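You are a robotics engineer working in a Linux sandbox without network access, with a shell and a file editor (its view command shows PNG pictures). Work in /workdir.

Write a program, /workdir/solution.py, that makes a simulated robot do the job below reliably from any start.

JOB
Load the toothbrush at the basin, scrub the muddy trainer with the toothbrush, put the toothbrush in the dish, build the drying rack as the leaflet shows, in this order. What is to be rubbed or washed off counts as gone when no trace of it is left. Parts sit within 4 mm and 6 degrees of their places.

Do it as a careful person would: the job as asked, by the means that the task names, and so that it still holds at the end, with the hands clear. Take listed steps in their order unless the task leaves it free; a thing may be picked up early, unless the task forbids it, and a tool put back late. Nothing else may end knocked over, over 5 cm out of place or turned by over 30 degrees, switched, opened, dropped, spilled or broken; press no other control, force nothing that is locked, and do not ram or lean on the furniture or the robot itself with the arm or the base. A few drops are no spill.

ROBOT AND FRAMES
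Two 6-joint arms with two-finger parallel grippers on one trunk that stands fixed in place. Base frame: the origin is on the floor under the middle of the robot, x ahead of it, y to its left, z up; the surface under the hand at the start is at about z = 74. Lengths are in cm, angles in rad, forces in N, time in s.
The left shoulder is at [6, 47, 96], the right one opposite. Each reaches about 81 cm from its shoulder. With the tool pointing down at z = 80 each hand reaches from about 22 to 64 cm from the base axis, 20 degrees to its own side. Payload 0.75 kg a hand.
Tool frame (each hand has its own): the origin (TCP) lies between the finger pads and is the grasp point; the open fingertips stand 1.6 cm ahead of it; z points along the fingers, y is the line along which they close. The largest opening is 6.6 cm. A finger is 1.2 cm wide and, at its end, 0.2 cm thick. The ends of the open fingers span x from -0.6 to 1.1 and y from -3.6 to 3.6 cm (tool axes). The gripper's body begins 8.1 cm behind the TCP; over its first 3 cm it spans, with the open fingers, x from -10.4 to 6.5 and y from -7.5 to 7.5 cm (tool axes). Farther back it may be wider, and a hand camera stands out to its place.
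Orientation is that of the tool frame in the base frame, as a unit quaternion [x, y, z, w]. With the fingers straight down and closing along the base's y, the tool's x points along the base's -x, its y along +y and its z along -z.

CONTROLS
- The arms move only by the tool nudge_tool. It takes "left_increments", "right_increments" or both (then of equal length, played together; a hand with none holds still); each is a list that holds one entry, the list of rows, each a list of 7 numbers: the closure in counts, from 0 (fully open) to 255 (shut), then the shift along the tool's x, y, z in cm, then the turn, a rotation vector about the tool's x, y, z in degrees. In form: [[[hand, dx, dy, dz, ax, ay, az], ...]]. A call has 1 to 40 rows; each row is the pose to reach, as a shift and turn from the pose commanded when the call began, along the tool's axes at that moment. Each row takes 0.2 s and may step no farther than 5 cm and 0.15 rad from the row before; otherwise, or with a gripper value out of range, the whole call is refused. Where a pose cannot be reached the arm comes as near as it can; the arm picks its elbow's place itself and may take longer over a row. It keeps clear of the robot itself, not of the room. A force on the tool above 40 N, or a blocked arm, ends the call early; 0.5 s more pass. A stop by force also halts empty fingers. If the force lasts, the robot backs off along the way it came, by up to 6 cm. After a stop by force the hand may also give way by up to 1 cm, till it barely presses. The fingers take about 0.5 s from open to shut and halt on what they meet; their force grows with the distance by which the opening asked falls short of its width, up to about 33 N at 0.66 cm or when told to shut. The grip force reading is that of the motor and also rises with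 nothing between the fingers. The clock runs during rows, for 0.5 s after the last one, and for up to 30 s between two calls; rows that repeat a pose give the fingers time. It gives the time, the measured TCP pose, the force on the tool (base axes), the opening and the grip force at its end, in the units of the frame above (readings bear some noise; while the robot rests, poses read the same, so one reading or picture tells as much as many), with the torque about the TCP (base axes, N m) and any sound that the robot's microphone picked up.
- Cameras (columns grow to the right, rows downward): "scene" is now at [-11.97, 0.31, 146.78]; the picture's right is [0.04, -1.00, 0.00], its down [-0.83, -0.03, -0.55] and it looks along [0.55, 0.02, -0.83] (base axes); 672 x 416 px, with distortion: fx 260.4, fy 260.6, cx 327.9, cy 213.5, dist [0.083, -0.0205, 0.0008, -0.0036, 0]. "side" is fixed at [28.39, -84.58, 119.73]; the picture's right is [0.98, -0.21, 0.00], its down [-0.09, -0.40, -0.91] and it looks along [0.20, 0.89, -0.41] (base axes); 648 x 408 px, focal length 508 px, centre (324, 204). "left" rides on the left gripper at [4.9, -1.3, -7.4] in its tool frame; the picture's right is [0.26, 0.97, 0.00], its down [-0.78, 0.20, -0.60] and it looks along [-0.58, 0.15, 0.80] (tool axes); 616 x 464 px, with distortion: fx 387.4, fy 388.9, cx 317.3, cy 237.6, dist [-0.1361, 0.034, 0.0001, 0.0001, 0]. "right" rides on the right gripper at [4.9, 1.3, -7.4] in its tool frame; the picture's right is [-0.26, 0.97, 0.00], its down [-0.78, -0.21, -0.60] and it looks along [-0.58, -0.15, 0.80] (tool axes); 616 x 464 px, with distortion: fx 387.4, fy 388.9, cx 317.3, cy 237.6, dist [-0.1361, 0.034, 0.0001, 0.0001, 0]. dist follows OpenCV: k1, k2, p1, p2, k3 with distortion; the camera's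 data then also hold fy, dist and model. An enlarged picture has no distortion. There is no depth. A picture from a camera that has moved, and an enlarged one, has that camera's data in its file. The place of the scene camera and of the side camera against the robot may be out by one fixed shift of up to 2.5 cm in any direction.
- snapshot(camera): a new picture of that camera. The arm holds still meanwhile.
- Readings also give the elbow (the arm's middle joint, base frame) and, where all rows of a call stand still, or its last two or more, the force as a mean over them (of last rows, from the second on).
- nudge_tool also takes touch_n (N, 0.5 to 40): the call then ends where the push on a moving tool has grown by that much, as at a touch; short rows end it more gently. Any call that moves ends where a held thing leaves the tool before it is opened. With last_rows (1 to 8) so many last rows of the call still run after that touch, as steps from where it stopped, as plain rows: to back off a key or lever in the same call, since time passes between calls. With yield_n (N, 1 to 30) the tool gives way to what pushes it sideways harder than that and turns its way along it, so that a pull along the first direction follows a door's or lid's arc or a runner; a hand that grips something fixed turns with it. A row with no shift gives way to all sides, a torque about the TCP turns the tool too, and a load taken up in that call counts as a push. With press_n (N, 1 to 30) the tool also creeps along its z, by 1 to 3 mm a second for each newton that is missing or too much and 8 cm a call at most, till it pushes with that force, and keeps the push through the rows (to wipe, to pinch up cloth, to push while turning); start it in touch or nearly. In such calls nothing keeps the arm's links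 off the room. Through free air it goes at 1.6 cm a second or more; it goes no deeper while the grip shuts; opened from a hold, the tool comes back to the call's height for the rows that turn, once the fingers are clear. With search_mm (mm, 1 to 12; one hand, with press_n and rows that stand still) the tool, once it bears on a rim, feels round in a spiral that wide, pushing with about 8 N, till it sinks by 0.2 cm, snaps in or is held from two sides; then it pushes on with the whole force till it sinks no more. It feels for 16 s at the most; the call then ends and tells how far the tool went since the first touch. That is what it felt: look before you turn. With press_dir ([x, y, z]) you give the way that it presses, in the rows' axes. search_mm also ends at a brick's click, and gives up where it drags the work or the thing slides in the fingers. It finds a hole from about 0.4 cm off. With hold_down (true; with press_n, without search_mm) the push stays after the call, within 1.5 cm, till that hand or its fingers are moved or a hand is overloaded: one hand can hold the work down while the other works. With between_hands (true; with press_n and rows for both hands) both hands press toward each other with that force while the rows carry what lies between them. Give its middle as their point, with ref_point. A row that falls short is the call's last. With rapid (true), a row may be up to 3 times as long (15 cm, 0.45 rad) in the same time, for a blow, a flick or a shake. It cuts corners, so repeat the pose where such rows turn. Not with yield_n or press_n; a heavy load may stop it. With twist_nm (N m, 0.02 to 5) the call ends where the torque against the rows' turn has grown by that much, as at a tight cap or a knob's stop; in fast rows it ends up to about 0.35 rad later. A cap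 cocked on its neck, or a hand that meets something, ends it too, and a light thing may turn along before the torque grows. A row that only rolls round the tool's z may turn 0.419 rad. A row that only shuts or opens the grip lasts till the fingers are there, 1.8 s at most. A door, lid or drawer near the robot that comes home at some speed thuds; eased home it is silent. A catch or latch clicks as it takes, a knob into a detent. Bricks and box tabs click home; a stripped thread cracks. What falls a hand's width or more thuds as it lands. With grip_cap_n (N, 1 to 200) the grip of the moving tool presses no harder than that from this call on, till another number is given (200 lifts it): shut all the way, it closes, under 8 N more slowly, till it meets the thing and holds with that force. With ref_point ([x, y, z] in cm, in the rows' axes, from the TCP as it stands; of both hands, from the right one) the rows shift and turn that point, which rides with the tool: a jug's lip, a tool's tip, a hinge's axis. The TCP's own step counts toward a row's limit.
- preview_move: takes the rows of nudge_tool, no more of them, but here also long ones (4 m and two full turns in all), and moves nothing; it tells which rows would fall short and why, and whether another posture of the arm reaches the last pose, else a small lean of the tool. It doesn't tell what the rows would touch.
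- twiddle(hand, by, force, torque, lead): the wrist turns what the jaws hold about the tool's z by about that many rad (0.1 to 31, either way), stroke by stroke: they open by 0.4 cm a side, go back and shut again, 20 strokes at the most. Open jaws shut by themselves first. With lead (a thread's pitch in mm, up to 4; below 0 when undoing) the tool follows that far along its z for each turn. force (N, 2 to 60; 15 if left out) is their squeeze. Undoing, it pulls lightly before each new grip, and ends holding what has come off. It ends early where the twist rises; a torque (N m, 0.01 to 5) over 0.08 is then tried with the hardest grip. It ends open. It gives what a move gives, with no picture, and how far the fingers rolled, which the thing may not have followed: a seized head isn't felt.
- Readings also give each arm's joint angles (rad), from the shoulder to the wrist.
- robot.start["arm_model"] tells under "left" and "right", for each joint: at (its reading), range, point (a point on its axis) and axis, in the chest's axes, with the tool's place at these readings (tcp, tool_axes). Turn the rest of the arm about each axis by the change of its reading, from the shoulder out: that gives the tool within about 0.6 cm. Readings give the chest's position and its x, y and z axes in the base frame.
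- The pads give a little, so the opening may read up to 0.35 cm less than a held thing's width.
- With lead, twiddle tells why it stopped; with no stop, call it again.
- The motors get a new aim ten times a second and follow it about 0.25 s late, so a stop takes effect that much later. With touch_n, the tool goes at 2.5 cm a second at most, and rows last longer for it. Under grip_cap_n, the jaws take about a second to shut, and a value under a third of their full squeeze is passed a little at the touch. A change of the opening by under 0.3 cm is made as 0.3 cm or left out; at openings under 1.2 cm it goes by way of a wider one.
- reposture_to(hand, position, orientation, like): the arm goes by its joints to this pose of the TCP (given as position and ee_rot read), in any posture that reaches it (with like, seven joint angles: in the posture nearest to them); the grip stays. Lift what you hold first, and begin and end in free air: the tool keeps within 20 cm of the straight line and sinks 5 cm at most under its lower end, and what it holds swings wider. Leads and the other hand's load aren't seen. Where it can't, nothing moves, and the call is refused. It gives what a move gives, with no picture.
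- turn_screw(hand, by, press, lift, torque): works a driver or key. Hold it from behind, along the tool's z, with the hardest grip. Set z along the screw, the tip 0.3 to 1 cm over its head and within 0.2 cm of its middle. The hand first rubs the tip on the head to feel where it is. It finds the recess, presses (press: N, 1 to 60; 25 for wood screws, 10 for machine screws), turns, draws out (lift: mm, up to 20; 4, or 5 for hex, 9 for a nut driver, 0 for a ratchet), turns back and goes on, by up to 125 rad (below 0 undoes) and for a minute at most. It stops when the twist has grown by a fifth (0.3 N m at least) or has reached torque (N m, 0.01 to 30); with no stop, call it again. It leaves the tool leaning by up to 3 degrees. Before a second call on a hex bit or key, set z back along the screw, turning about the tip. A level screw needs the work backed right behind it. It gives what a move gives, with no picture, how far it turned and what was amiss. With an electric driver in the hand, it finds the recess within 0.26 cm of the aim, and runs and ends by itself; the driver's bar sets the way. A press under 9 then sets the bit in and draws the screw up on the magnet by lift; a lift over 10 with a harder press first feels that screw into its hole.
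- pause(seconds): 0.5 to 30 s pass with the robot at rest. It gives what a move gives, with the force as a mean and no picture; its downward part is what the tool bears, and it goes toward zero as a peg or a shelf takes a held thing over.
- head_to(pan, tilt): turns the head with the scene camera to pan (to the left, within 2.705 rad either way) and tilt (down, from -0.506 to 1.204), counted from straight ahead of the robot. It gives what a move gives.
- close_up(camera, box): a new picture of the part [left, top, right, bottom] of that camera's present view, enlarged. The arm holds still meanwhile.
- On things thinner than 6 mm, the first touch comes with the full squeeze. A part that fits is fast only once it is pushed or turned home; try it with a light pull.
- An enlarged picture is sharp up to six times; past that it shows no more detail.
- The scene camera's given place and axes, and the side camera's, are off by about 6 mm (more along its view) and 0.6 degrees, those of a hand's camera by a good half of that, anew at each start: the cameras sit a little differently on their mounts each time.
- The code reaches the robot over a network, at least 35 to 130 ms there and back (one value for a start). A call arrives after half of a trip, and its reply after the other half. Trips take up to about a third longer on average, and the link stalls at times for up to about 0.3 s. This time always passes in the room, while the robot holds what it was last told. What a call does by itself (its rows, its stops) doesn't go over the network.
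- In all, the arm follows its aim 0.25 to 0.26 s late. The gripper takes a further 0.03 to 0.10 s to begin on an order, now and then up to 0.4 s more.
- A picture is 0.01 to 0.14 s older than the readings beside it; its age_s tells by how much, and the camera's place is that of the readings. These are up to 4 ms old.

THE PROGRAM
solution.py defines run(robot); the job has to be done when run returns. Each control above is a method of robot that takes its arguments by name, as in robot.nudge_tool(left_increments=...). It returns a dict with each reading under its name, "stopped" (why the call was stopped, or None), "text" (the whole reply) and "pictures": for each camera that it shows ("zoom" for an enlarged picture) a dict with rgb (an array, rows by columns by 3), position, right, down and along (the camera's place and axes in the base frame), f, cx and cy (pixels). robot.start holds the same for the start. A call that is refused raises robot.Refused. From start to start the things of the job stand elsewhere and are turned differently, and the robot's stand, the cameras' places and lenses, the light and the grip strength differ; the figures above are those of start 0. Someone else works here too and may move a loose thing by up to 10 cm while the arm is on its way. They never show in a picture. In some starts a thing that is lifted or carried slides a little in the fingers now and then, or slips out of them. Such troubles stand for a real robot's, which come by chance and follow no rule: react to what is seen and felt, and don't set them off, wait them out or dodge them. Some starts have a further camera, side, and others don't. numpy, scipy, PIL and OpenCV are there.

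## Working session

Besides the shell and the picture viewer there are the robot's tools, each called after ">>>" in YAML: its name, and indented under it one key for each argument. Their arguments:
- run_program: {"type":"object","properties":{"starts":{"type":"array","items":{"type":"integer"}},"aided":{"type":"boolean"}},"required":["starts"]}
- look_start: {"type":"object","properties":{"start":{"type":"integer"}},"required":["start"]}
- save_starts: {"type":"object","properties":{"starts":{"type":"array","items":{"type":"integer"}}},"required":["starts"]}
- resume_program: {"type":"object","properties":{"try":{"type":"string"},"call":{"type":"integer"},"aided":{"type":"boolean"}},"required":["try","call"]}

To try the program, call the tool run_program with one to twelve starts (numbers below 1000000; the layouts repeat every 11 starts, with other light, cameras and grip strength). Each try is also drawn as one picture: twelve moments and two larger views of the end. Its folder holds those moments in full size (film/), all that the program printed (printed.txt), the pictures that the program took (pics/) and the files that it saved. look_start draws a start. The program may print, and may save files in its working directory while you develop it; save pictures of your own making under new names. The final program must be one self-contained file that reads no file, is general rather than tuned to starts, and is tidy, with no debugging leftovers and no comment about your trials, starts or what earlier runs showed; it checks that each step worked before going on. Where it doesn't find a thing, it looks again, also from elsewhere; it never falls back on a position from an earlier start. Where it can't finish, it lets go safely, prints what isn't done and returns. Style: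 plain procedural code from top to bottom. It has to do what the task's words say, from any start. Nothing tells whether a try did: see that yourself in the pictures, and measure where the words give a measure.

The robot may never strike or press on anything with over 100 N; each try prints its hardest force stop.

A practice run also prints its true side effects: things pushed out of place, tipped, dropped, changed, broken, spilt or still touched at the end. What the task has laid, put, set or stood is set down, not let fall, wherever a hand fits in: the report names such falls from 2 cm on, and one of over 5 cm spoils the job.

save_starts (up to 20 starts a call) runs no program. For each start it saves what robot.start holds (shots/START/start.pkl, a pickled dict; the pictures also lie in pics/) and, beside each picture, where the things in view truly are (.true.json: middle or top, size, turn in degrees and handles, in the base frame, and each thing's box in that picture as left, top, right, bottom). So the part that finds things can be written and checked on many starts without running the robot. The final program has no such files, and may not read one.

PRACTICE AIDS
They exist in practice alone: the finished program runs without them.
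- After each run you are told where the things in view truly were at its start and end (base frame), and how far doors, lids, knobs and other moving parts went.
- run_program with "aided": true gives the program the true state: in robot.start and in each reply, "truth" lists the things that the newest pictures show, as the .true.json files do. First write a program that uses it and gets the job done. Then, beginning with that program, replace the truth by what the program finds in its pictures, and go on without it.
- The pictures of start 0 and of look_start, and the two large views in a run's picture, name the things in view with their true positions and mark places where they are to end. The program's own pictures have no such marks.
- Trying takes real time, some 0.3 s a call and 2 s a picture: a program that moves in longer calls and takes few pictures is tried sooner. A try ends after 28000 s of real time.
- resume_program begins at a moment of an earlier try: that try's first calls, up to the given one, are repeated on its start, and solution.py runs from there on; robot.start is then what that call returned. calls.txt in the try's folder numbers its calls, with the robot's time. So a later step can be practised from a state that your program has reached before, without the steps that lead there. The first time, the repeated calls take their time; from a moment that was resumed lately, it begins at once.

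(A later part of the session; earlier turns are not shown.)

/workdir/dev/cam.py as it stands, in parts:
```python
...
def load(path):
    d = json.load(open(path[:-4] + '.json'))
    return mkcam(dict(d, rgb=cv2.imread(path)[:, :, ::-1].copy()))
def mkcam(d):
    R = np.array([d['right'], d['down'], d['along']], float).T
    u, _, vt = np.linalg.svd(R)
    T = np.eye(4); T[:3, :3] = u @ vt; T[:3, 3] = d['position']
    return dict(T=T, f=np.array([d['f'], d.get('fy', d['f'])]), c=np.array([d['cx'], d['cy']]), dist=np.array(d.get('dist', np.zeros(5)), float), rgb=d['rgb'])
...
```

```bash
cd /workdir/dev; cat > p1_geom.py <<'EOF'
import cv2
import numpy as np
from scipy import ndimage
from scipy.spatial.transform import Rotation

TABLE = 74.0
DEG = np.pi / 180
SIDE = {'left': -1.0, 'right': 1.0}


# ---------------------------------------------------------------- geometry

def turn(vector):
    return cv2.Rodrigues(np.array(vector, float))[0]


def turn_of(R):
    return Rotation.from_matrix(R).as_rotvec()


def rx(a):
    c, s = np.cos(a), np.sin(a)
    return np.array([[1, 0, 0], [0, c, -s], [0, s, c]])


def ry(a):
    c, s = np.cos(a), np.sin(a)
    return np.array([[c, 0, s], [0, 1, 0], [-s, 0, c]])


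def rz(a):
    c, s = np.cos(a), np.sin(a)
    return np.array([[c, -s, 0], [s, c, 0], [0, 0, 1]])


def pose(place=(0, 0, 0), R=np.eye(3)):
    T = np.eye(4)
    T[:3, :3], T[:3, 3] = R, place
    return T


def inverse(T):
    return pose(-T[:3, :3].T @ T[:3, 3], T[:3, :3].T)


def apply(T, points):
    return np.asarray(points, float) @ T[:3, :3].T + T[:3, 3]


def moved(T, step):
    """T shifted, and turned about its own origin, in base axes."""
    return pose(T[:3, 3] + step[:3], turn(step[3:]) @ T[:3, :3] if len(step) > 3 else T[:3, :3])


def gap(T, goal):
    """The step for which moved(T, step) is the goal."""
    return np.r_[goal[:3, 3] - T[:3, 3], turn_of(goal[:3, :3] @ T[:3, :3].T)]


def raised(T, height):
    return moved(T, [0, 0, height])


def heading(T):
    return np.arctan2(T[1, 0], T[0, 0])


def length(v):
    return float(np.linalg.norm(v))


def aim(yaw, pitch=0.0, lean=0.0):
    """Fingers down, then pitched ahead and leant to the left of the heading yaw; degrees."""
    return rz(yaw * DEG) @ ry(-pitch * DEG) @ rx(lean * DEG) @ np.diag([-1.0, 1.0, -1.0])


# ---------------------------------------------------------------- the arm's joints

UPPER_ARM = np.array([5.955, 0.0, 30.0])
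FOREARM, WRIST_TO_TCP = 30.0, 19.99
TOOL_AXES = np.array([[0, 0, 1.0], [0, 1, 0], [-1, 0, 0]])


def shoulder(hand):
    return np.array([6.0, -47.0 * SIDE[hand], 96.0])


def chain(hand, q):
    """The tool's pose, and each joint's place and axis, at the six joint angles q."""
    s = SIDE[hand]
    waist = rz(s * q[0])
    elbow = shoulder(hand) + waist @ ry(q[1]) @ UPPER_ARM
    fore = waist @ ry(q[1] + q[2] - np.pi / 2)
    wrist = elbow + fore[:, 0] * FOREARM
    rolled = fore @ rx(s * q[3])
    end = rolled @ ry(q[4]) @ rx(s * q[5])
    places = np.array([shoulder(hand), shoulder(hand), elbow, wrist, wrist, wrist])
    axes = np.array([s * waist[:, 2], waist[:, 1], waist[:, 1], s * fore[:, 0], rolled[:, 1], s * end[:, 0]])
    return pose(wrist + end[:, 0] * WRIST_TO_TCP, end @ TOOL_AXES), places, axes


def jacobian(hand, q):
    T, places, axes = chain(hand, q)
    return np.c_[np.cross(axes, T[:3, 3] - places), axes].T


def stretch(hand, T):
    """The distance from the shoulder to the wrist at this pose of the tool."""
    return length(T[:3, 3] - T[:3, 2] * WRIST_TO_TCP - shoulder(hand))


def joints_for(hand, T):
    s, upper = SIDE[hand], length(UPPER_ARM)
    w = T[:3, 3] - T[:3, 2] * WRIST_TO_TCP - shoulder(hand)
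    d = min(length(w), upper + FOREARM - 1e-6)
    bend = np.arctan2(UPPER_ARM[0], UPPER_ARM[2])
    waist = np.arctan2(w[1], w[0])
    lift = (np.pi / 2 - np.arctan2(w[2], np.hypot(w[0], w[1])) - bend
            - np.arccos(np.clip((upper ** 2 + d ** 2 - FOREARM ** 2) / (2 * upper * d), -1, 1)))
    elbow = np.pi + bend - np.arccos(np.clip((upper ** 2 + FOREARM ** 2 - d ** 2) / (2 * upper * FOREARM), -1, 1))
    M = (rz(waist) @ ry(lift + elbow - np.pi / 2)).T @ T[:3, :3] @ TOOL_AXES.T
    return np.array([s * waist, lift, elbow, s * np.arctan2(M[1, 0], -M[2, 0]),
                     np.arccos(np.clip(M[0, 0], -1, 1)), s * np.arctan2(M[0, 1], M[0, 2])])
EOF
cat > p3_see.py <<'EOF'


# ---------------------------------------------------------------- fitting shapes to pictures

def camera_pose(picture):
    u, _, vt = np.linalg.svd(np.array([picture['right'], picture['down'], picture['along']], float).T)
    return pose(picture['position'], u @ vt)


def white_of(rgb):
    """The colour of the bright, nearly colourless parts of a picture: mostly the table."""
    pixels = cv2.blur(rgb, (5, 5))[::4, ::4].reshape(-1, 3).astype(float) + 1
    pixels = pixels[pixels.min(1) > np.percentile(pixels.min(1), 80)]
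    return np.median(pixels, axis=0)


def make_view(picture, body, mount, white=None):
    """A picture freed of distortion and colour cast; its camera lies at body['T'] @ mount."""
    rgb = picture['rgb']
    f, centre = np.array([picture['f'], picture.get('fy', picture['f'])]), np.array([picture['cx'], picture['cy']])
    image = rgb.astype(np.float32) / np.float32(white_of(rgb) if white is None else white)
    valid = np.ones(rgb.shape[:2], np.uint8)
    if 'dist' in picture:
        K = np.array([[f[0], 0, centre[0]], [0, f[1], centre[1]], [0, 0, 1]])
        margin = 24 if picture['dist'][0] < 0 else 0
        centre = centre + margin
        wide = np.array([[f[0], 0, centre[0]], [0, f[1], centre[1]], [0, 0, 1]])
        size = (rgb.shape[1] + 2 * margin, rgb.shape[0] + 2 * margin)
        maps = cv2.initUndistortRectifyMap(K, np.array(picture['dist'], float), None, wide, size, cv2.CV_32FC1)
        image = cv2.remap(image, *maps, cv2.INTER_LINEAR, borderMode=cv2.BORDER_REPLICATE)
        valid = cv2.remap(valid, *maps, cv2.INTER_NEAREST)
    valid = cv2.erode(valid, np.ones((7, 7), np.uint8), borderValue=0) > 0
    return dict(image=cv2.GaussianBlur(image, (0, 0), 0.8), valid=valid, f=f, centre=centre, body=body, mount=mount)


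def eye(view):
    return view['body']['T'] @ view['mount']


def project(view, points):
    local = apply(inverse(eye(view)), points)
    return local[..., :2] / np.maximum(local[..., 2:], 1e-3) * view['f'] + view['centre']


def rays(view, pixels):
    flat = (np.reshape(pixels, (-1, 2)) - view['centre']) / view['f']
    return np.c_[flat, np.ones(len(flat))] @ eye(view)[:3, :3].T


def on_level(view, pixels, z):
    origin, way = eye(view)[:3, 3], rays(view, pixels)
    return origin + way * ((z - origin[2]) / np.minimum(way[:, 2:], -1e-3))


def sample(image, pixels, outside=0):
    pixels = np.float32(pixels)
    index = np.rint(pixels).astype(int)
    inside = (index >= 0).all(-1) & (index[..., 0] < image.shape[1]) & (index[..., 1] < image.shape[0])
    index[~inside] = 0
    return np.where(inside, image[index[..., 1], index[..., 0]], outside)


def paint(view, things):
    """Draws the things far to near. Gives each pixel's thing and tint, and the outlines of the convex pieces."""
    height, width = view['valid'].shape
    to_camera = inverse(eye(view))
    pieces = []
    for number, thing in enumerate(things):
        T = to_camera @ thing['T']
        for layer, tint, own in thing['shape']:
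            local = apply(T, own)
            near = local[:, 2] < 1.0
            if near.all():
                continue
            if near.any():
                a, b = np.repeat(local[~near], near.sum(), 0), np.tile(local[near], ((~near).sum(), 1))
                local = np.r_[local[~near], a + (b - a) * (a[:, 2:] - 1.0) / (a[:, 2:] - b[:, 2:])]
            pixels = local[:, :2] / local[:, 2:] * view['f'] + view['centre']
            if (pixels.max(0) < 0).any() or (pixels.min(0) > (width, height)).any():
                continue
            hull = cv2.convexHull(np.float32(pixels), returnPoints=False)[:, 0]
            pieces.append((layer, -length(local.mean(0)), number, tint, pixels[hull], local[hull]))
    pieces.sort(key=lambda piece: piece[:2])
    labels = np.full((height, width), -1, np.int32)
    for _, _, number, tint, pixels, _ in pieces:
        cv2.fillConvexPoly(labels, np.int32(np.rint(pixels * 16)), number * len(TINTS) + tint, shift=4)
    return labels, [piece[2:] for piece in pieces]


def outline(view, things, spacing=6.0):
    """Points along the visible borders of the things: thing, tint, place in its own frame, pixel, normal, weight."""
    labels, pieces = paint(view, things)
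    pieces = [piece for piece in pieces if piece[1] != HIDING]
    if not pieces:
        return None
    number, tint = (np.concatenate([np.full(len(piece[2]), piece[k]) for piece in pieces]) for k in (0, 1))
    a, A = (np.concatenate([piece[k] for piece in pieces]) for k in (2, 3))
    b, B = (np.concatenate([np.roll(piece[k], -1, 0) for piece in pieces]) for k in (2, 3))
    size = np.linalg.norm(b - a, axis=1) + 1e-9
    count = np.clip(np.ceil(size / spacing), 1, 600).astype(int)
    edge = np.repeat(np.arange(len(a)), count)
    s = ((np.arange(len(edge)) - np.repeat(np.cumsum(count) - count, count) + 0.5) / count[edge])[:, None]
    pixel = a[edge] + (b - a)[edge] * s
    normal = ((b - a) / size[:, None])[edge] @ np.array([[0, -1.0], [1, 0]])
    t = s * A[edge, 2:] / (s * A[edge, 2:] + (1 - s) * B[edge, 2:])
    place = apply(eye(view), A[edge] + (B - A)[edge] * t)
    number, tint = number[edge], tint[edge]
    keep = sample(view['valid'], pixel, False) & (sample(labels, pixel - normal, -1) == number * len(TINTS) + tint)
    for reach in (2.0, 3.5):
        beyond = sample(labels, pixel + reach * normal, -1)
        keep &= (beyond < 0) | ((beyond % len(TINTS) != tint) & ~np.isin(beyond % len(TINTS), MASKING))
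    own = np.empty_like(place)
    for k, thing in enumerate(things):
        own[number == k] = apply(inverse(thing['T']), place[number == k])
    weight = np.minimum(size / count, spacing)[edge]
    return dict(number=number[keep], tint=tint[keep], own=own[keep], pixel=pixel[keep], normal=normal[keep],
                weight=weight[keep]) if keep.any() else None


def find_borders(view, points, span):
    """How far along each normal the picture has the border of that tint, and whether it has one."""
    steps = np.arange(-span - 1.0, span + 1.01, 0.5)
    where = np.float32(points['pixel'][:, None] + steps[None, :, None] * points['normal'][:, None])
    colours = cv2.remap(view['image'], where[..., 0], where[..., 1], cv2.INTER_LINEAR, borderMode=cv2.BORDER_REPLICATE)
    profile = np.einsum('nsc,nc->ns', colours, TINTS[points['tint'], :3])
    fall = (profile[:, :-2] - profile[:, 2:]) / TINTS[points['tint'], 3:]
    steps = steps[1:-1]
    peak = (fall[:, 1:-1] >= fall[:, :-2]) & (fall[:, 1:-1] > fall[:, 2:]) & (fall[:, 1:-1] > 1)
    merit = peak * np.minimum(fall[:, 1:-1], 6) * np.exp(-0.5 * (steps[1:-1] / (0.7 * span)) ** 2)
    best, rows = merit.argmax(1) + 1, np.arange(len(fall))
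    before, top, after = fall[rows, best - 1], fall[rows, best], fall[rows, best + 1]
    shift = 0.25 * (before - after) / np.minimum(before - 2 * top + after, -1e-6)
    return steps[best] + np.clip(shift, -0.5, 0.5), merit.max(1) > 0


def fit(views, things, free, spans=(12, 8, 5, 3, 3), only=None):
    """Moves the free bodies, each given with the spread of its present pose, till the outlines fit the pictures.

    Gives, for each thing, the length of outline in view (pixels) and the share of it that fits, and the covariance.
    """
    bodies = [body for body, _ in free]
    start = [body['T'].copy() for body in bodies]
    prior = np.concatenate([1 / np.maximum(spread, 1e-6) ** 2 for _, spread in free]) if free else np.zeros(0)
    slot = {id(body): 6 * k for k, body in enumerate(bodies)}
    used = np.array([only is None or any(thing is one for one in only) for thing in things])
    normal_matrix = np.diag(prior)
    for span in spans:
        seen, good, terms = np.zeros(len(things)), np.zeros(len(things)), []
        for view in views:
            points = outline(view, things)
            if points is None:
                continue
            offset, found = find_borders(view, points, span)
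            seen += np.bincount(points['number'], points['weight'], len(things))
            good += np.bincount(points['number'], points['weight'] * (found & (np.abs(offset) < 1.8)), len(things))
            found &= used[points['number']]
            points = {key: value[found] for key, value in points.items()}
            terms.append((view, points, points['pixel'] + offset[found, None] * points['normal']))
        for _ in range(3 if free else 0):
            normal_matrix = np.diag(prior)
            pull = prior * np.concatenate([gap(body['T'], T) for body, T in zip(bodies, start)])
            for view, points, target in terms:
                miss, rows, depth = border_terms(view, things, points, target, slot)
                noise = np.hypot(0.6, 0.02 * view['f'][0] / depth)
                trust = points['weight'] / 40 / noise ** 2 / (1 + (miss / np.maximum(0.3 * span, noise)) ** 2) ** 2
                normal_matrix = normal_matrix + (rows.T * trust) @ rows
                pull = pull + rows.T @ (trust * miss)
            step = np.linalg.solve(normal_matrix, pull)
            for k, body in enumerate(bodies):
                body['T'] = moved(body['T'], step[6 * k:6 * k + 6])
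    return dict(seen=seen, share=good / np.maximum(seen, 1), cover=np.linalg.inv(normal_matrix) if free else None)


def border_terms(view, things, points, target, slot):
    """Each border point's miss in pixels, and how the bodies' steps change it."""
    poses = np.array([thing['T'] for thing in things])[points['number']]
    place = np.einsum('nij,nj->ni', poses[:, :3, :3], points['own']) + poses[:, :3, 3]
    camera = eye(view)
    local = apply(inverse(camera), place)
    flat, depth = local[:, :2] / local[:, 2:], local[:, 2]
    miss = ((target - flat * view['f'] - view['centre']) * points['normal']).sum(1)
    scaled = points['normal'] * view['f'] / depth[:, None]
    way = np.c_[scaled, -(scaled * flat).sum(1)] @ camera[:3, :3].T
    rows = np.zeros((len(place), 6 * len(slot)))
    for k, thing in enumerate(things):
        if id(thing) in slot:
            mine, at = points['number'] == k, slot[id(thing)]
            rows[mine, at:at + 6] += np.c_[way[mine], np.cross(place[mine] - thing['T'][:3, 3], way[mine])]
    if id(view['body']) in slot:
        at = slot[id(view['body'])]
        rows[:, at:at + 6] -= np.c_[way, np.cross(place - view['body']['T'][:3, 3], way)]
    return miss, rows, depth


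def border_strength(view, points, pixels, blur):
    """How well borders of the points' tints lie at these trial pixels (trials by points by 2), from 0 to 1."""
    total = np.zeros(len(pixels))
    for tint in np.unique(points['tint']):
        mine = points['tint'] == tint
        plane = cv2.GaussianBlur(view['image'] @ np.float32(TINTS[tint, :3]), (0, 0), blur)
        fall = -sum(sample(cv2.Sobel(plane, cv2.CV_32F, 1 - k, k) / 8, pixels[:, mine]) * points['normal'][mine, k]
                    for k in (0, 1))
        total += np.clip(fall * blur / TINTS[tint, 3] / 4, -0.5, 1) @ points['weight'][mine]
    return total / points['weight'].sum()


def sweep(view, things, degrees):
    """Turns the view's camera by up to so many degrees about each axis to where the outlines fit best."""
    points = outline(view, things, 12.0)
    if points is None:
        return
    way = np.c_[(points['pixel'] - view['centre']) / view['f'], np.ones(len(points['pixel']))]
    best = np.zeros(3)
    for span, step, blur in ((degrees, 1.0, 3.5), (1.0, 0.34, 2.0)):
        ticks = np.arange(-span, span + 0.1, step) * DEG
        trials = best + np.stack(np.meshgrid(ticks, ticks, ticks[::2]), -1).reshape(-1, 3)
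        turned = way @ Rotation.from_rotvec(trials).as_matrix()
        pixels = turned[..., :2] / turned[..., 2:] * view['f'] + view['centre']
        best = trials[border_strength(view, points, pixels, blur).argmax()]
    view['body']['T'] = eye(view) @ pose(R=turn(best)) @ inverse(view['mount'])
EOF
python3 - <<'EOF'
import pickle,cv2,numpy as np
L=pickle.load(open('/workdir/runs/007_start0/log.pkl','rb'))
S=[r for r in L if r['tag']=='snap' and r['hand']=='right'][:4]
print([r['right_gripper_width'] for r in S], S[0].keys())
ims=[np.clip(255*(r['pictures']['right']['rgb']/255.)**.55,0,255).astype(np.uint8)[:,:,::-1] for r in S]
cv2.imwrite('/workdir/m.png',np.vstack([np.hstack(ims[:2]),np.hstack(ims[2:])]))
EOF
```

```text
Traceback (most recent call last):
  File "<stdin>", line 4, in <module>
KeyError: 'right_gripper_width'
```

View /workdir/m.png

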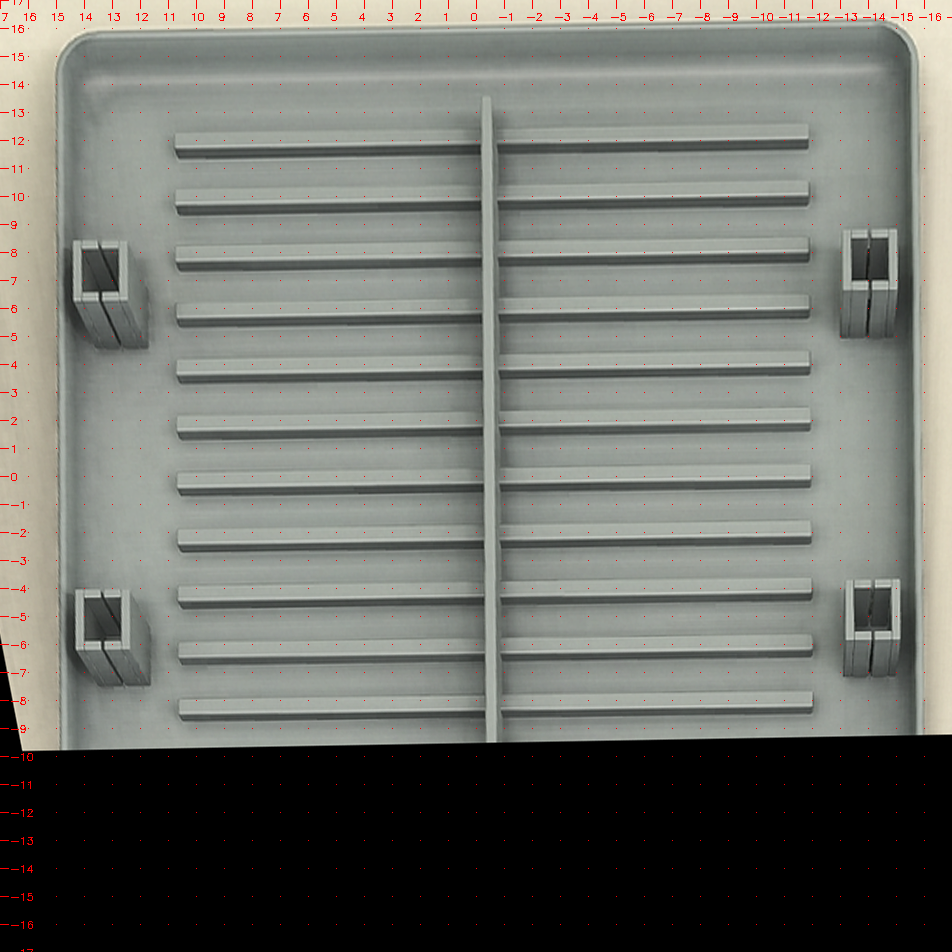

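```bash
cd /workdir/dev; python3 - <<'EOF'
import pickle,cv2,numpy as np
L=pickle.load(open('/workdir/runs/007_start0/log.pkl','rb'))
K=[k for k,r in enumerate(L) if r['tag']=='snap' and r['hand']=='right'][:4]
S=[L[k] for k in K]
print([L[k-1]['right_gripper_width'] for k in K], S[0].keys())
ims=[np.clip(255*(r['pictures']['right']['rgb']/255.)**.55,0,255).astype(np.uint8)[:,:,::-1] for r in S]
cv2.imwrite('/workdir/m.png',np.vstack([np.hstack(ims[:2]),np.hstack(ims[2:])]))
EOF
```

```text
[6.61, 4.48, 2.51, 0.0] dict_keys(['stopped', 'text', 'taken', 'truth', 'pictures', 'tag', 'hand', 'cmd'])
```

View /workdir/m.png

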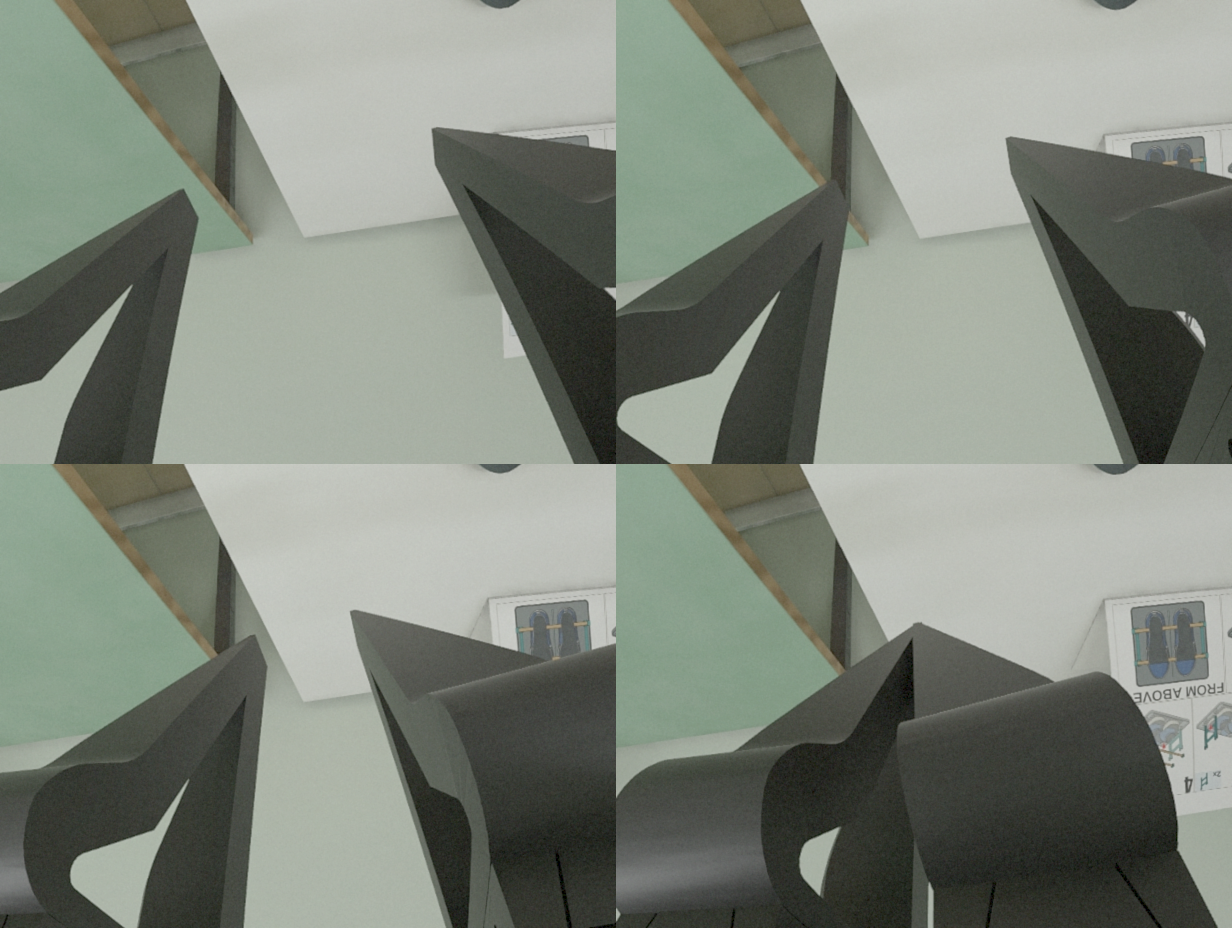

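```bash
cd /workdir/dev; python3 - <<'EOF'
s=open('p3_see.py').read()
s=s.replace("if piece[1] != HIDING]","if piece[1] not in (PLAIN, HIDING)]")
open('p3_see.py','w').write(s)
EOF
cat > shapes_dev.py <<'EOF'
TEAL, WOOD, CLOTH, RED, YELLOW, GREEN, SOLE, LIT, BLACK, PLAIN, HIDING = range(11)
MASKING = (BLACK, HIDING)
TINTS = np.array([[-1, 1, 0, .015], [1, 0, -1, .02], [-1, 0, .4, .02], [1, -.5, -.5, .03], [.5, .5, -1, .03],
                  [0, 1, -1, .015], [0, 0, -1, .025], [.33, .33, .33, .008], [-.33, -.33, -.33, .025],
                  [0, 0, 0, 1], [0, 0, 0, 1]])
def box(xs, ys, zs):
    return np.array([[x, y, z] for x in xs for y in ys for z in zs], float)
def ring(radius, count=16):
    a = np.arange(count) * 2 * np.pi / count
    return radius * np.c_[np.cos(a), np.sin(a)]
def rounded(half_x, half_y, radius, z):
    corner = ring(radius, 16)
    return np.c_[corner + np.sign(ring(1, 16) @ [[1, .1], [-.1, 1]]) * (half_x - radius, half_y - radius), np.full(16, z)]
def rounded(half_x, half_y, radius, z):
    return np.array([[sx * (half_x - radius + radius * np.cos(a)), sy * (half_y - radius + radius * np.sin(a)), z]
                     for sx in (-1, 1) for sy in (-1, 1) for a in np.linspace(0, np.pi / 2, 4)])
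def loft(sections, tint, layer=0):
    return [(layer, tint, np.r_[a, b]) for a, b in zip(sections, sections[1:])]
def tray_shape(t):
    rw, rl, rh, dw, dl, dh, ox, oy, ix, iy, sh, pitch = t
    s = [(-4, PLAIN, np.r_[rounded(14.7, 14.7, 1.4, 0), rounded(15, 15, 1.6, 1.6)])]
    s += [(-3, LIT, box((x * pitch - rw, x * pitch + rw), (-rl, rl), [rh])) for x in np.arange(-5.5, 6)]
    s += [(-2, PLAIN, box((-12.5, 12.5), (-.2, .2), (.3, 1.6))), (-1, LIT, box((-dl, dl), (-dw, dw), [dh]))]
    for x in (-6, 6):
        for y in (-13.2, 13.2):
            s.append((-2, PLAIN, box((-1.1, 1.1), (-.95, .95), (.3, 2.8)) + (x, y, 0)))
            for k in (-1, 1):
                s += [(-1, LIT, box((-ox, ox), (k * iy, k * oy), [sh]) + (x, y, 0)), (-1, LIT, box((k * ix, k * ox), (-oy, oy), [sh]) + (x, y, 0))]
    return s
def frame_shape(t):
    lw, th, z1, z2, top, bw, gapw, r1, r2, rh, rt, ch, lead = t
    s = [(0, TEAL, box((-5.5, 5.5), (-rt, rt), (z - rh, z + rh))) for z in (r1, r2)]
    for x in (-6, 6):
        ys = (-th, th)
        s += [(0, TEAL, np.r_[box((x - lw + ch, x + lw - ch), ys, [0]), box((x - lw, x + lw), ys, (.3, 7))]),
              (0, TEAL, box((x - lw, x + lw), ys, (6.9, z1 + .1))), (0, TEAL, box((x - bw, x + bw), ys, (z1, z2)))]
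        s += [(0, TEAL, np.r_[box((x + k * gapw, x + k * bw), ys, (z2 - .1, top - .45)), box((x + k * lead, x + k * bw), ys, [top])]) for k in (-1, 1)]
    return s
def rail_shape(t):
    r, c, a, b = t
    s = loft([np.insert(ring(r, 24), 1, y, 1) for y in np.linspace(-14, 14, 5)], WOOD)
    return s + [(0, TEAL, box((-c, c), (k * a, k * b), (-c, c))) for k in (-1, 1)]
def insole_shape(t, m=1):
    t = np.reshape(t, (-1, 3))
    return loft([box([x], (m * a, m * b), [.4]) for x, a, b in t], SOLE)
def shoe_shape(t, m=1):
    t = np.reshape(t, (-1, 15))
    secs = [np.c_[np.full(7, r[0]), m * r[1:8], r[8:]] for r in t]
    soles = [np.array([[r[0] * 1.03, m * (y + e), z] for y, e, zz in ((r[1], -.35, r[8]), (r[7], .35, r[14])) for z in (0, zz)]) for r in t]
    return loft(secs, CLOTH) + loft(soles, PLAIN, -.5)
def brush_shape(t):
    t = np.reshape(t, (-1, 4))
    return loft([np.c_[np.full(12, x), ring(1, 12) * (w, h) + (0, z)] for x, w, z, h in t], GREEN, .2)
def basin_shape(t):
    return [(0, RED, np.concatenate([np.c_[ring(r, 48), np.full(48, z)] for r, z in np.reshape(t, (-1, 2))]))]
def dish_shape(t):
    a, b, r, h, a0, b0 = t
    return [(-1, YELLOW, np.r_[rounded(a, b, r, h), rounded(a0, b0, r, 0)])]
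def rest_shape(t):
    return [(-1, PLAIN, box((-6.5, 6.5), (-1.5, 1.5), (0, 2.2)))]
def finger_shape(t, width):
    xa, xb, tt, zt, xa2, xb2, th2, th3 = t
    s = []
    for k in (-1, 1):
        y = lambda d: k * (width / 2 + d)
        s.append((1, BLACK, np.r_[box((xa, xb), (y(0), y(tt)), [zt]), box([xa2], (y(0), y(th3)), [-4.0]), box([xb2], (y(0), y(th2)), [-4.0])]))
        s.append((2, HIDING, np.r_[box((-2.6, 2.9), (y(-.1), y(2.6)), [-3.0]), box((-4.2, 4.15), (y(-.1), y(3)), (-5.0, -7.2))]))
    return s
def shoe_init():
    X = [-12.4, -11.9, -11, -9.5, -7.5, -5, -2.5, -.5, 2, 4.5, 7, 9, 10.6, 11.7, 12.4]
    lo = np.interp(X, [-12.4, -11.9, -11, -10, -8, -4, -2, 0, 2, 4, 6, 8, 10, 11, 12, 12.4], [4.9, 3.8, 2.8, 2.3, 2.05, 2.1, 2.1, 1.85, 1.4, 1.2, 1.3, 1.6, 2.3, 2.9, 3.9, 4.6]) - 5.6
    hi = np.interp(X, [-12.4, -11.9, -11, -10, -8, -4, -2, 0, 2, 4, 6, 8, 10, 11, 12, 12.4], [6.1, 7.2, 8.3, 8.8, 9.2, 9.3, 9.4, 9.6, 9.9, 10, 9.8, 9.3, 8.4, 7.6, 6.4, 5.6]) - 5.6
    zb = np.interp(X, [-12, -3, 4, 9, 12.4], [2.8, 2.5, 2, 2.1, 2.5]); H = np.interp(X, [-12.4, -11.9, -11, -9.5, -6, -2.5, -.5, 4.5, 9, 11.7, 12.4], [6, 8.8, 9, 8.3, 7.3, 8.1, 8, 6, 4.6, 3.6, 2.9])
    u = np.array([-1, -.92, -.58, 0, .58, .92, 1]); v = np.array([0, .45, .87, 1, .87, .45, 0])
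    return np.array([np.r_[x, (a + b) / 2 + u * (b - a) / 2, z + (h - z) * v] for x, a, b, z, h in zip(X, lo, hi, zb, H)])
THETA = dict(tray=[.22, 11.17, .7, .17, 12.47, 1.6, 1.07, .92, .8, .68, 2.8, 2.0], frame=[.7, .6, 14.2, 15.2, 16.5, 1.3, .65, 5.2, 12.2, .7, .5, .2, 1.0], rail=[.6, .9, 14, 15.2],
    insole=np.array([[-11.05, -.6, .4], [-10.7, -1.4, 1.3], [-10, -2.05, 2], [-9, -2.45, 2.45], [-7.5, -2.6, 2.65], [-5, -2.6, 2.75], [-2.5, -2.55, 2.95], [-.5, -2.7, 3.3], [1.5, -3.2, 3.65], [3.5, -3.75, 3.9], [5.5, -4.05, 4], [7, -4.05, 3.85], [8.5, -3.85, 3.45], [10, -3.35, 2.7], [11.2, -2.6, 1.7], [11.9, -1.8, .7], [12.2, -1, -.2]]),
    shoe=shoe_init(), brush=np.array([[-9.15, .15, .4, .1], [-8.7, .5, .4, .3], [-7.5, .63, .35, .4], [-4, .6, .35, .4], [-1, .55, .35, .38], [1.5, .36, .4, .3], [4, .24, .48, .22], [5.5, .25, .5, .2], [6.5, .55, .5, .22], [7.8, .56, .5, .22], [8.8, .42, .5, .2], [9.15, .15, .5, .1]]),
    basin=[4.5, 0, 5.9, 1.3, 6.8, 3.3, 7.5, 6.1], dish=[11.25, 4, 1.2, 1.6, 10.9, 3.7], rest=[0.], finger=[-.6, .6, .2, 1.6, -2.8, 2.8, 2.2, 2.2])
THETA = {k: np.array(v, float).ravel() for k, v in THETA.items()}
import os, pickle
if os.path.exists('/workdir/dev/theta.pkl'): THETA.update(pickle.load(open('/workdir/dev/theta.pkl', 'rb')))
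def shape_of(th, t=None):
    t = THETA[th['kind']] if t is None else t
    return globals()[th['kind'] + '_shape'](t, *th.get('args', ()))
EOF
cat > dv.py <<'EOF'
for f in ('p1_geom.py', 'shapes_dev.py', 'p3_see.py'): exec(compile(open('/workdir/dev/' + f).read(), f, 'exec'))
np.set_printoptions(precision=2, suppress=True, linewidth=200)
def mk(kind, T, name, *args):
    th = dict(kind=kind, T=T, name=name, args=args); th['shape'] = shape_of(th); return th
def truth_things(truth):
    out = []; seen = set()
    for t in truth:
        n = t['name']
        if 'centre' not in t or 'yaw' not in t or (n, tuple(t['centre'])) in seen: continue
        seen.add((n, tuple(t['centre']))); c = np.array(t['centre']); a = t['yaw'] * DEG; g = np.r_[c[:2], TABLE]
        if n == 'rack tray': out.append(mk('tray', pose(g, rz(a + np.pi / 2)), n))
        if n == 'side frame': out.append(mk('frame', pose(c, rz(a - np.pi / 2) @ rx(np.pi / 2)) @ pose([0, 0, -8.25]), n))
        if n == 'cross rail': out.append(mk('rail', pose(c, rz(a + np.pi / 2)), n))
        if 'washed insole' in n: out.append(mk('insole', pose(c, rz(a)) @ pose([4.85, -(.3 if 'left' in n else -.3), -.2]), n, 1 if 'left' in n else -1))
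        if 'trainer' in n: out.append(mk('shoe', pose(g, rz(a)), n, 1 if 'washed' in n else -1))
        if n == 'toothbrush': out.append(mk('brush', pose(c + [0, 0, .03], rz(a)), n))
        if n == 'basin': out.append(mk('basin', pose(g), n))
        if n == 'dish': out.append(mk('dish', pose(g, rz(a + np.pi / 2)), n))
        if n == 'brush rest': out.append(mk('rest', pose(g, rz(a + np.pi / 2)), n))
    return out
def nominal_mount(h):
    s = SIDE[h]; a = np.array([-4.9, -1.3 * s, 7.4 - .6]); 
    return MOUNT[h].copy()
def overlay(view, things, span=4, gain=1.0, scale=1):
    im = np.clip(200 * gain * np.maximum(view['image'], 0) ** .8, 0, 255).astype(np.uint8)
    im = cv2.resize(im, None, fx=scale, fy=scale)
    p = outline(view, things, 4.0)
    if p is not None:
        off, f = find_borders(view, p, span)
        for q, o, ff in zip(p['pixel'], off, f):
            cv2.circle(im, tuple(np.int32(np.rint(((q + .5) * scale - .5) * 8))), 6, (0, 255, 0) if ff and abs(o) < 1.8 else (255, 0, 0), -1, cv2.LINE_AA, 3)
    return im
def show(ims, n=2, name='/workdir/m.png'):
    if not isinstance(ims, list): ims = [ims]; n = 1
    h = max(i.shape[0] for i in ims); w = max(i.shape[1] for i in ims); W = np.zeros((h * ((len(ims) + n - 1) // n), w * n, 3), np.uint8)
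    for k, i in enumerate(ims): W[k // n * h:k // n * h + i.shape[0], k % n * w:k % n * w + i.shape[1]] = i
    cv2.imwrite(name, W[:, :, ::-1])
def read_pose(r, h): return pose(r[h + '_position'], Rotation.from_quat(r[h + '_ee_rot']).as_matrix())
def indexed(view, things, pts):
    """for each outline point: vertex pair and fraction, by nearest hull edge (own frame)"""
    ia = np.zeros(len(pts['own']), int); ib = ia.copy(); tt = np.zeros(len(ia))
    for k, th in enumerate(things):
        m = np.where(pts['number'] == k)[0]
        if not len(m) or not th.get('vary'): continue
        V = np.concatenate([p[2] for p in th['shape']]); uv = project(view, apply(th['T'], V)); o = 0; E = []
        dep = apply(inverse(eye(view)) @ th['T'], V)[:, 2]
        for _, tint, P in th['shape']:
            if tint < PLAIN:
                if dep[o:o + len(P)].min() > 1:
                    h = cv2.convexHull(np.float32(uv[o:o + len(P)]), returnPoints=False)[:, 0] + o; E.append(np.c_[h, np.roll(h, -1)])
                elif len(P) <= 12: E.append(np.array([(o + i, o + j) for i in range(len(P)) for j in range(i)]))
            o += len(P)
        if not E: continue
        E = np.concatenate(E); A = V[E[:, 0]]; D = V[E[:, 1]] - A; X = pts['own'][m]
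        t = np.clip(((X[:, None] - A) * D).sum(-1) / ((D * D).sum(-1) + 1e-12), 0, 1)
        d = np.linalg.norm(A + t[..., None] * D - X[:, None], axis=-1); j = d.argmin(1)
        ia[m], ib[m], tt[m] = E[j, 0], E[j, 1], t[np.arange(len(m)), j]
    return ia, ib, tt
def bundle(scenes, free, kinds, spans, reg=None, verbose=True):
    """scenes: list of (view, things); free: [(body, spread)]; kinds: {kind: prior sigma array}"""
    bodies = [b for b, _ in free]; start = [b.setdefault('T0', b['T'].copy()) for b in bodies]
    prior = np.concatenate([1 / np.maximum(s, 1e-6) ** 2 for _, s in free] + [np.zeros(0)]); slot = {id(b): 6 * k for k, b in enumerate(bodies)}
    n0 = len(prior); off = {}; n = n0
    for k in kinds: off[k] = n; n += len(THETA[k])
    t0 = {k: THETA[k].copy() for k in kinds}
    allth = {id(t): t for _, ts in scenes for t in ts}.values()
    for span in spans:
        dV = {}
        for th in allth:
            th['shape'] = shape_of(th); th['vary'] = th['kind'] in kinds; key = (th['kind'], th['args'])
            if th['vary'] and key not in dV:
                V = np.concatenate([p[2] for p in th['shape']]); t = THETA[th['kind']]
                dV[key] = np.stack([(np.concatenate([p[2] for p in shape_of(th, t + 1e-3 * e)]) - V) / 1e-3 for e in np.eye(len(t))], -1)
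        H = np.zeros((n, n)); g = np.zeros(n); H[:n0, :n0] = np.diag(prior)
        if n0: g[:n0] = prior * np.concatenate([gap(b['T'], T) for b, T in zip(bodies, start)])
        for k in kinds:
            i = np.arange(len(THETA[k])) + off[k]; w = 1 / np.maximum(np.broadcast_to(kinds[k], i.shape), 1e-5) ** 2; H[i, i] += w; g[i] += w * (t0[k] - THETA[k])
            if reg and k in reg: A, b0 = reg[k]; H[np.ix_(i, i)] += A.T @ A; g[i] += A.T @ (b0 - A @ THETA[k])
        res = {}
        for view, things in scenes:
            if 'prep' in view: view['prep']()
            pts = outline(view, things)
            if pts is None: continue
            o, f = find_borders(view, pts, span); pts = {k: v[f] for k, v in pts.items()}; o = o[f]
            if not len(o): continue
            loc = {id(b): 6 * k for k, b in enumerate([b for b in [view['body']] + things if id(b) in slot])}
            idx = np.concatenate([np.arange(6) + slot[i] for i in loc] + [np.zeros(0, int)])
            miss, rows, depth = border_terms(view, things, pts, pts['pixel'] + o[:, None] * pts['normal'], loc)
            cam = eye(view); place = np.array([things[k]['T'] for k in pts['number']]); X = np.einsum('nij,nj->ni', place[:, :3, :3], pts['own']) + place[:, :3, 3]
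            l = apply(inverse(cam), X); sc = pts['normal'] * view['f'] / l[:, 2:]; way = np.c_[sc, -(sc * l[:, :2] / l[:, 2:]).sum(1)] @ cam[:3, :3].T
            ia, ib, tt = indexed(view, things, pts); S = np.zeros((len(o), n - n0))
            for k, th in enumerate(things):
                m = pts['number'] == k
                res.setdefault(th['kind'], []).append((miss * depth / view['f'][0])[m])
                if th['vary'] and m.any():
                    D = dV[(th['kind'], th['args'])]; Dp = D[ia[m]] * (1 - tt[m])[:, None, None] + D[ib[m]] * tt[m][:, None, None]
                    S[m, off[th['kind']] - n0:off[th['kind']] - n0 + D.shape[-1]] = np.einsum('ni,nik->nk', way[m] @ th['T'][:3, :3], Dp)
            rows = np.c_[rows, S]; idx = np.r_[idx, np.arange(n0, n)]
            noise = np.hypot(.6, .02 * view['f'][0] / depth); w = pts['weight'] / 40 / noise ** 2 / (1 + (miss / np.maximum(.5 * span, noise)) ** 2) ** 2
            H[np.ix_(idx, idx)] += (rows.T * w) @ rows; g[idx] += rows.T @ (w * miss)
        d = np.linalg.solve(H, g)
        for k, b in enumerate(bodies): b['T'] = moved(b['T'], d[6 * k:6 * k + 6])
        for k in kinds: THETA[k] = THETA[k] + d[off[k]:off[k] + len(THETA[k])]
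        if verbose: print(span, {k: round(float(np.median(np.abs(np.concatenate(v)))), 3) for k, v in res.items() if len(np.concatenate(v))}, flush=True)
    for th in allth: th['shape'] = shape_of(th)
def save_theta(): pickle.dump(THETA, open('/workdir/dev/theta.pkl', 'wb'))
EOF
cat > fing.py <<'EOF'
from dv import *
scenes=[];free=[];M={}
def add(pic,r,h,key):
    m=inverse(read_pose(r,h))@camera_pose(pic); M.setdefault(h,[]).append(m)
    if key not in B: B[key]=dict(T=m); free.append((B[key],np.r_[[.25]*3,[.25*DEG]*3]))
    scenes.append((make_view(pic,B[key],np.eye(4)),[mk('finger',np.eye(4),'f',r[h+'_gripper_width'])]))
B={}
for s in range(11):
    r=pickle.load(open(f'../shots/{s}/start.pkl','rb'))
    for h in SIDE: add(r['pictures'][h],r,h,(s,h))
for s in (0,6,7):
    L=pickle.load(open(f'../runs/007_start{s}/log.pkl','rb'))
    for h in SIDE:
        for k in [k for k,r in enumerate(L) if r['tag']=='snap' and r['hand']==h][:4]: add(L[k]['pictures'][h],L[k-1],h,(s,h))
for h in SIDE: print(h, np.mean(M[h],0).round(4).tolist())
bundle(scenes,free,{'finger':[.1,.1,.1,.1,1,1,1,1]},[25,25,20,15,10,8,6,4,4,3,3])
print(THETA['finger']); 
for k,b in B.items(): d=gap(b['T0'],b['T']); print(k,d[:3],d[3:]/DEG)
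save_theta()
show([overlay(*scenes[i]) for i in (0,5,23,27,28,29)],3)
EOF
python3 fing.py
```

```text
left [[0.2558, -0.7759, -0.5767, 4.8498], [0.9667, 0.2049, 0.1531, -1.2903], [-0.0006, -0.5967, 0.8025, -7.4342], [0.0, 0.0, 0.0, 1.0]]
right [[-0.2559, -0.7758, -0.5767, 4.8467], [0.9667, -0.2055, -0.1525, 1.2869], [-0.0002, -0.5965, 0.8026, -7.412], [0.0, 0.0, 0.0, 1.0]]
25 {'finger': 0.223}
25 {'finger': 0.103}
20 {'finger': 0.033}
15 {'finger': 0.022}
10 {'finger': 0.02}
8 {'finger': 0.019}
6 {'finger': 0.018}
4 {'finger': 0.017}
4 {'finger': 0.015}
3 {'finger': 0.012}
3 {'finger': 0.01}
[-0.29  0.69  0.15  1.61 -1.41  1.94  2.18  2.2 ]
(0, 'left') [-0.2  -0.03 -0.45] [ 0.11 -0.17 -0.14]
(0, 'right') [-0.23  0.19 -0.01] [-0.06  0.02 -0.06]
(1, 'left') [-0.    0.18 -0.08] [ 0.12 -0.04 -0.18]
(1, 'right') [-0.02  0.17 -0.33] [-0.11 -0.08  0.02]
(2, 'left') [-0.17 -0.12 -0.34] [ 0.07 -0.08  0.09]
(2, 'right') [-0.24 -0.01  0.8 ] [-0.02  0.04 -0.08]
(3, 'left') [-0.47  0.27  0.71] [ 0.1  -0.   -0.21]
(3, 'right') [ 0.29 -0.01  0.14] [-0.11  0.03  0.06]
(4, 'left') [ 0.02  0.1  -0.06] [-0.01  0.02  0.08]
(4, 'right') [-0.   -0.   -0.32] [-0.05 -0.05  0.01]
(5, 'left') [-0.42  0.07  0.54] [ 0.17 -0.05 -0.18]
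(5, 'right') [-0.23 -0.12 -0.14] [-0.02 -0.04 -0.06]
(6, 'left') [-0.23 -0.08  0.17] [ 0.19 -0.   -0.23]
(6, 'right') [-0.12  0.04 -0.12] [-0.1  0.  -0. ]
(7, 'left') [-0.37  0.29  0.06] [ 0.26 -0.11 -0.24]
(7, 'right') [-0.06 -0.46  0.05] [-0.1   0.04  0.26]
(8, 'left') [ 0.06  0.21 -0.12] [-0.09  0.07  0.09]
(8, 'right') [-0.02 -0.16 -0.07] [-0.11 -0.02  0.13]
(9, 'left') [ 0.05 -0.08 -0.51] [-0.01 -0.04  0.12]
(9, 'right') [ 0.33 -0.42 -0.49] [0.04 0.07 0.18]
(10, 'left') [-0.12  0.14  0.04] [ 0.13 -0.04 -0.19]
(10, 'right') [-0.31  0.09  0.47] [ 0.1   0.03 -0.19]
```

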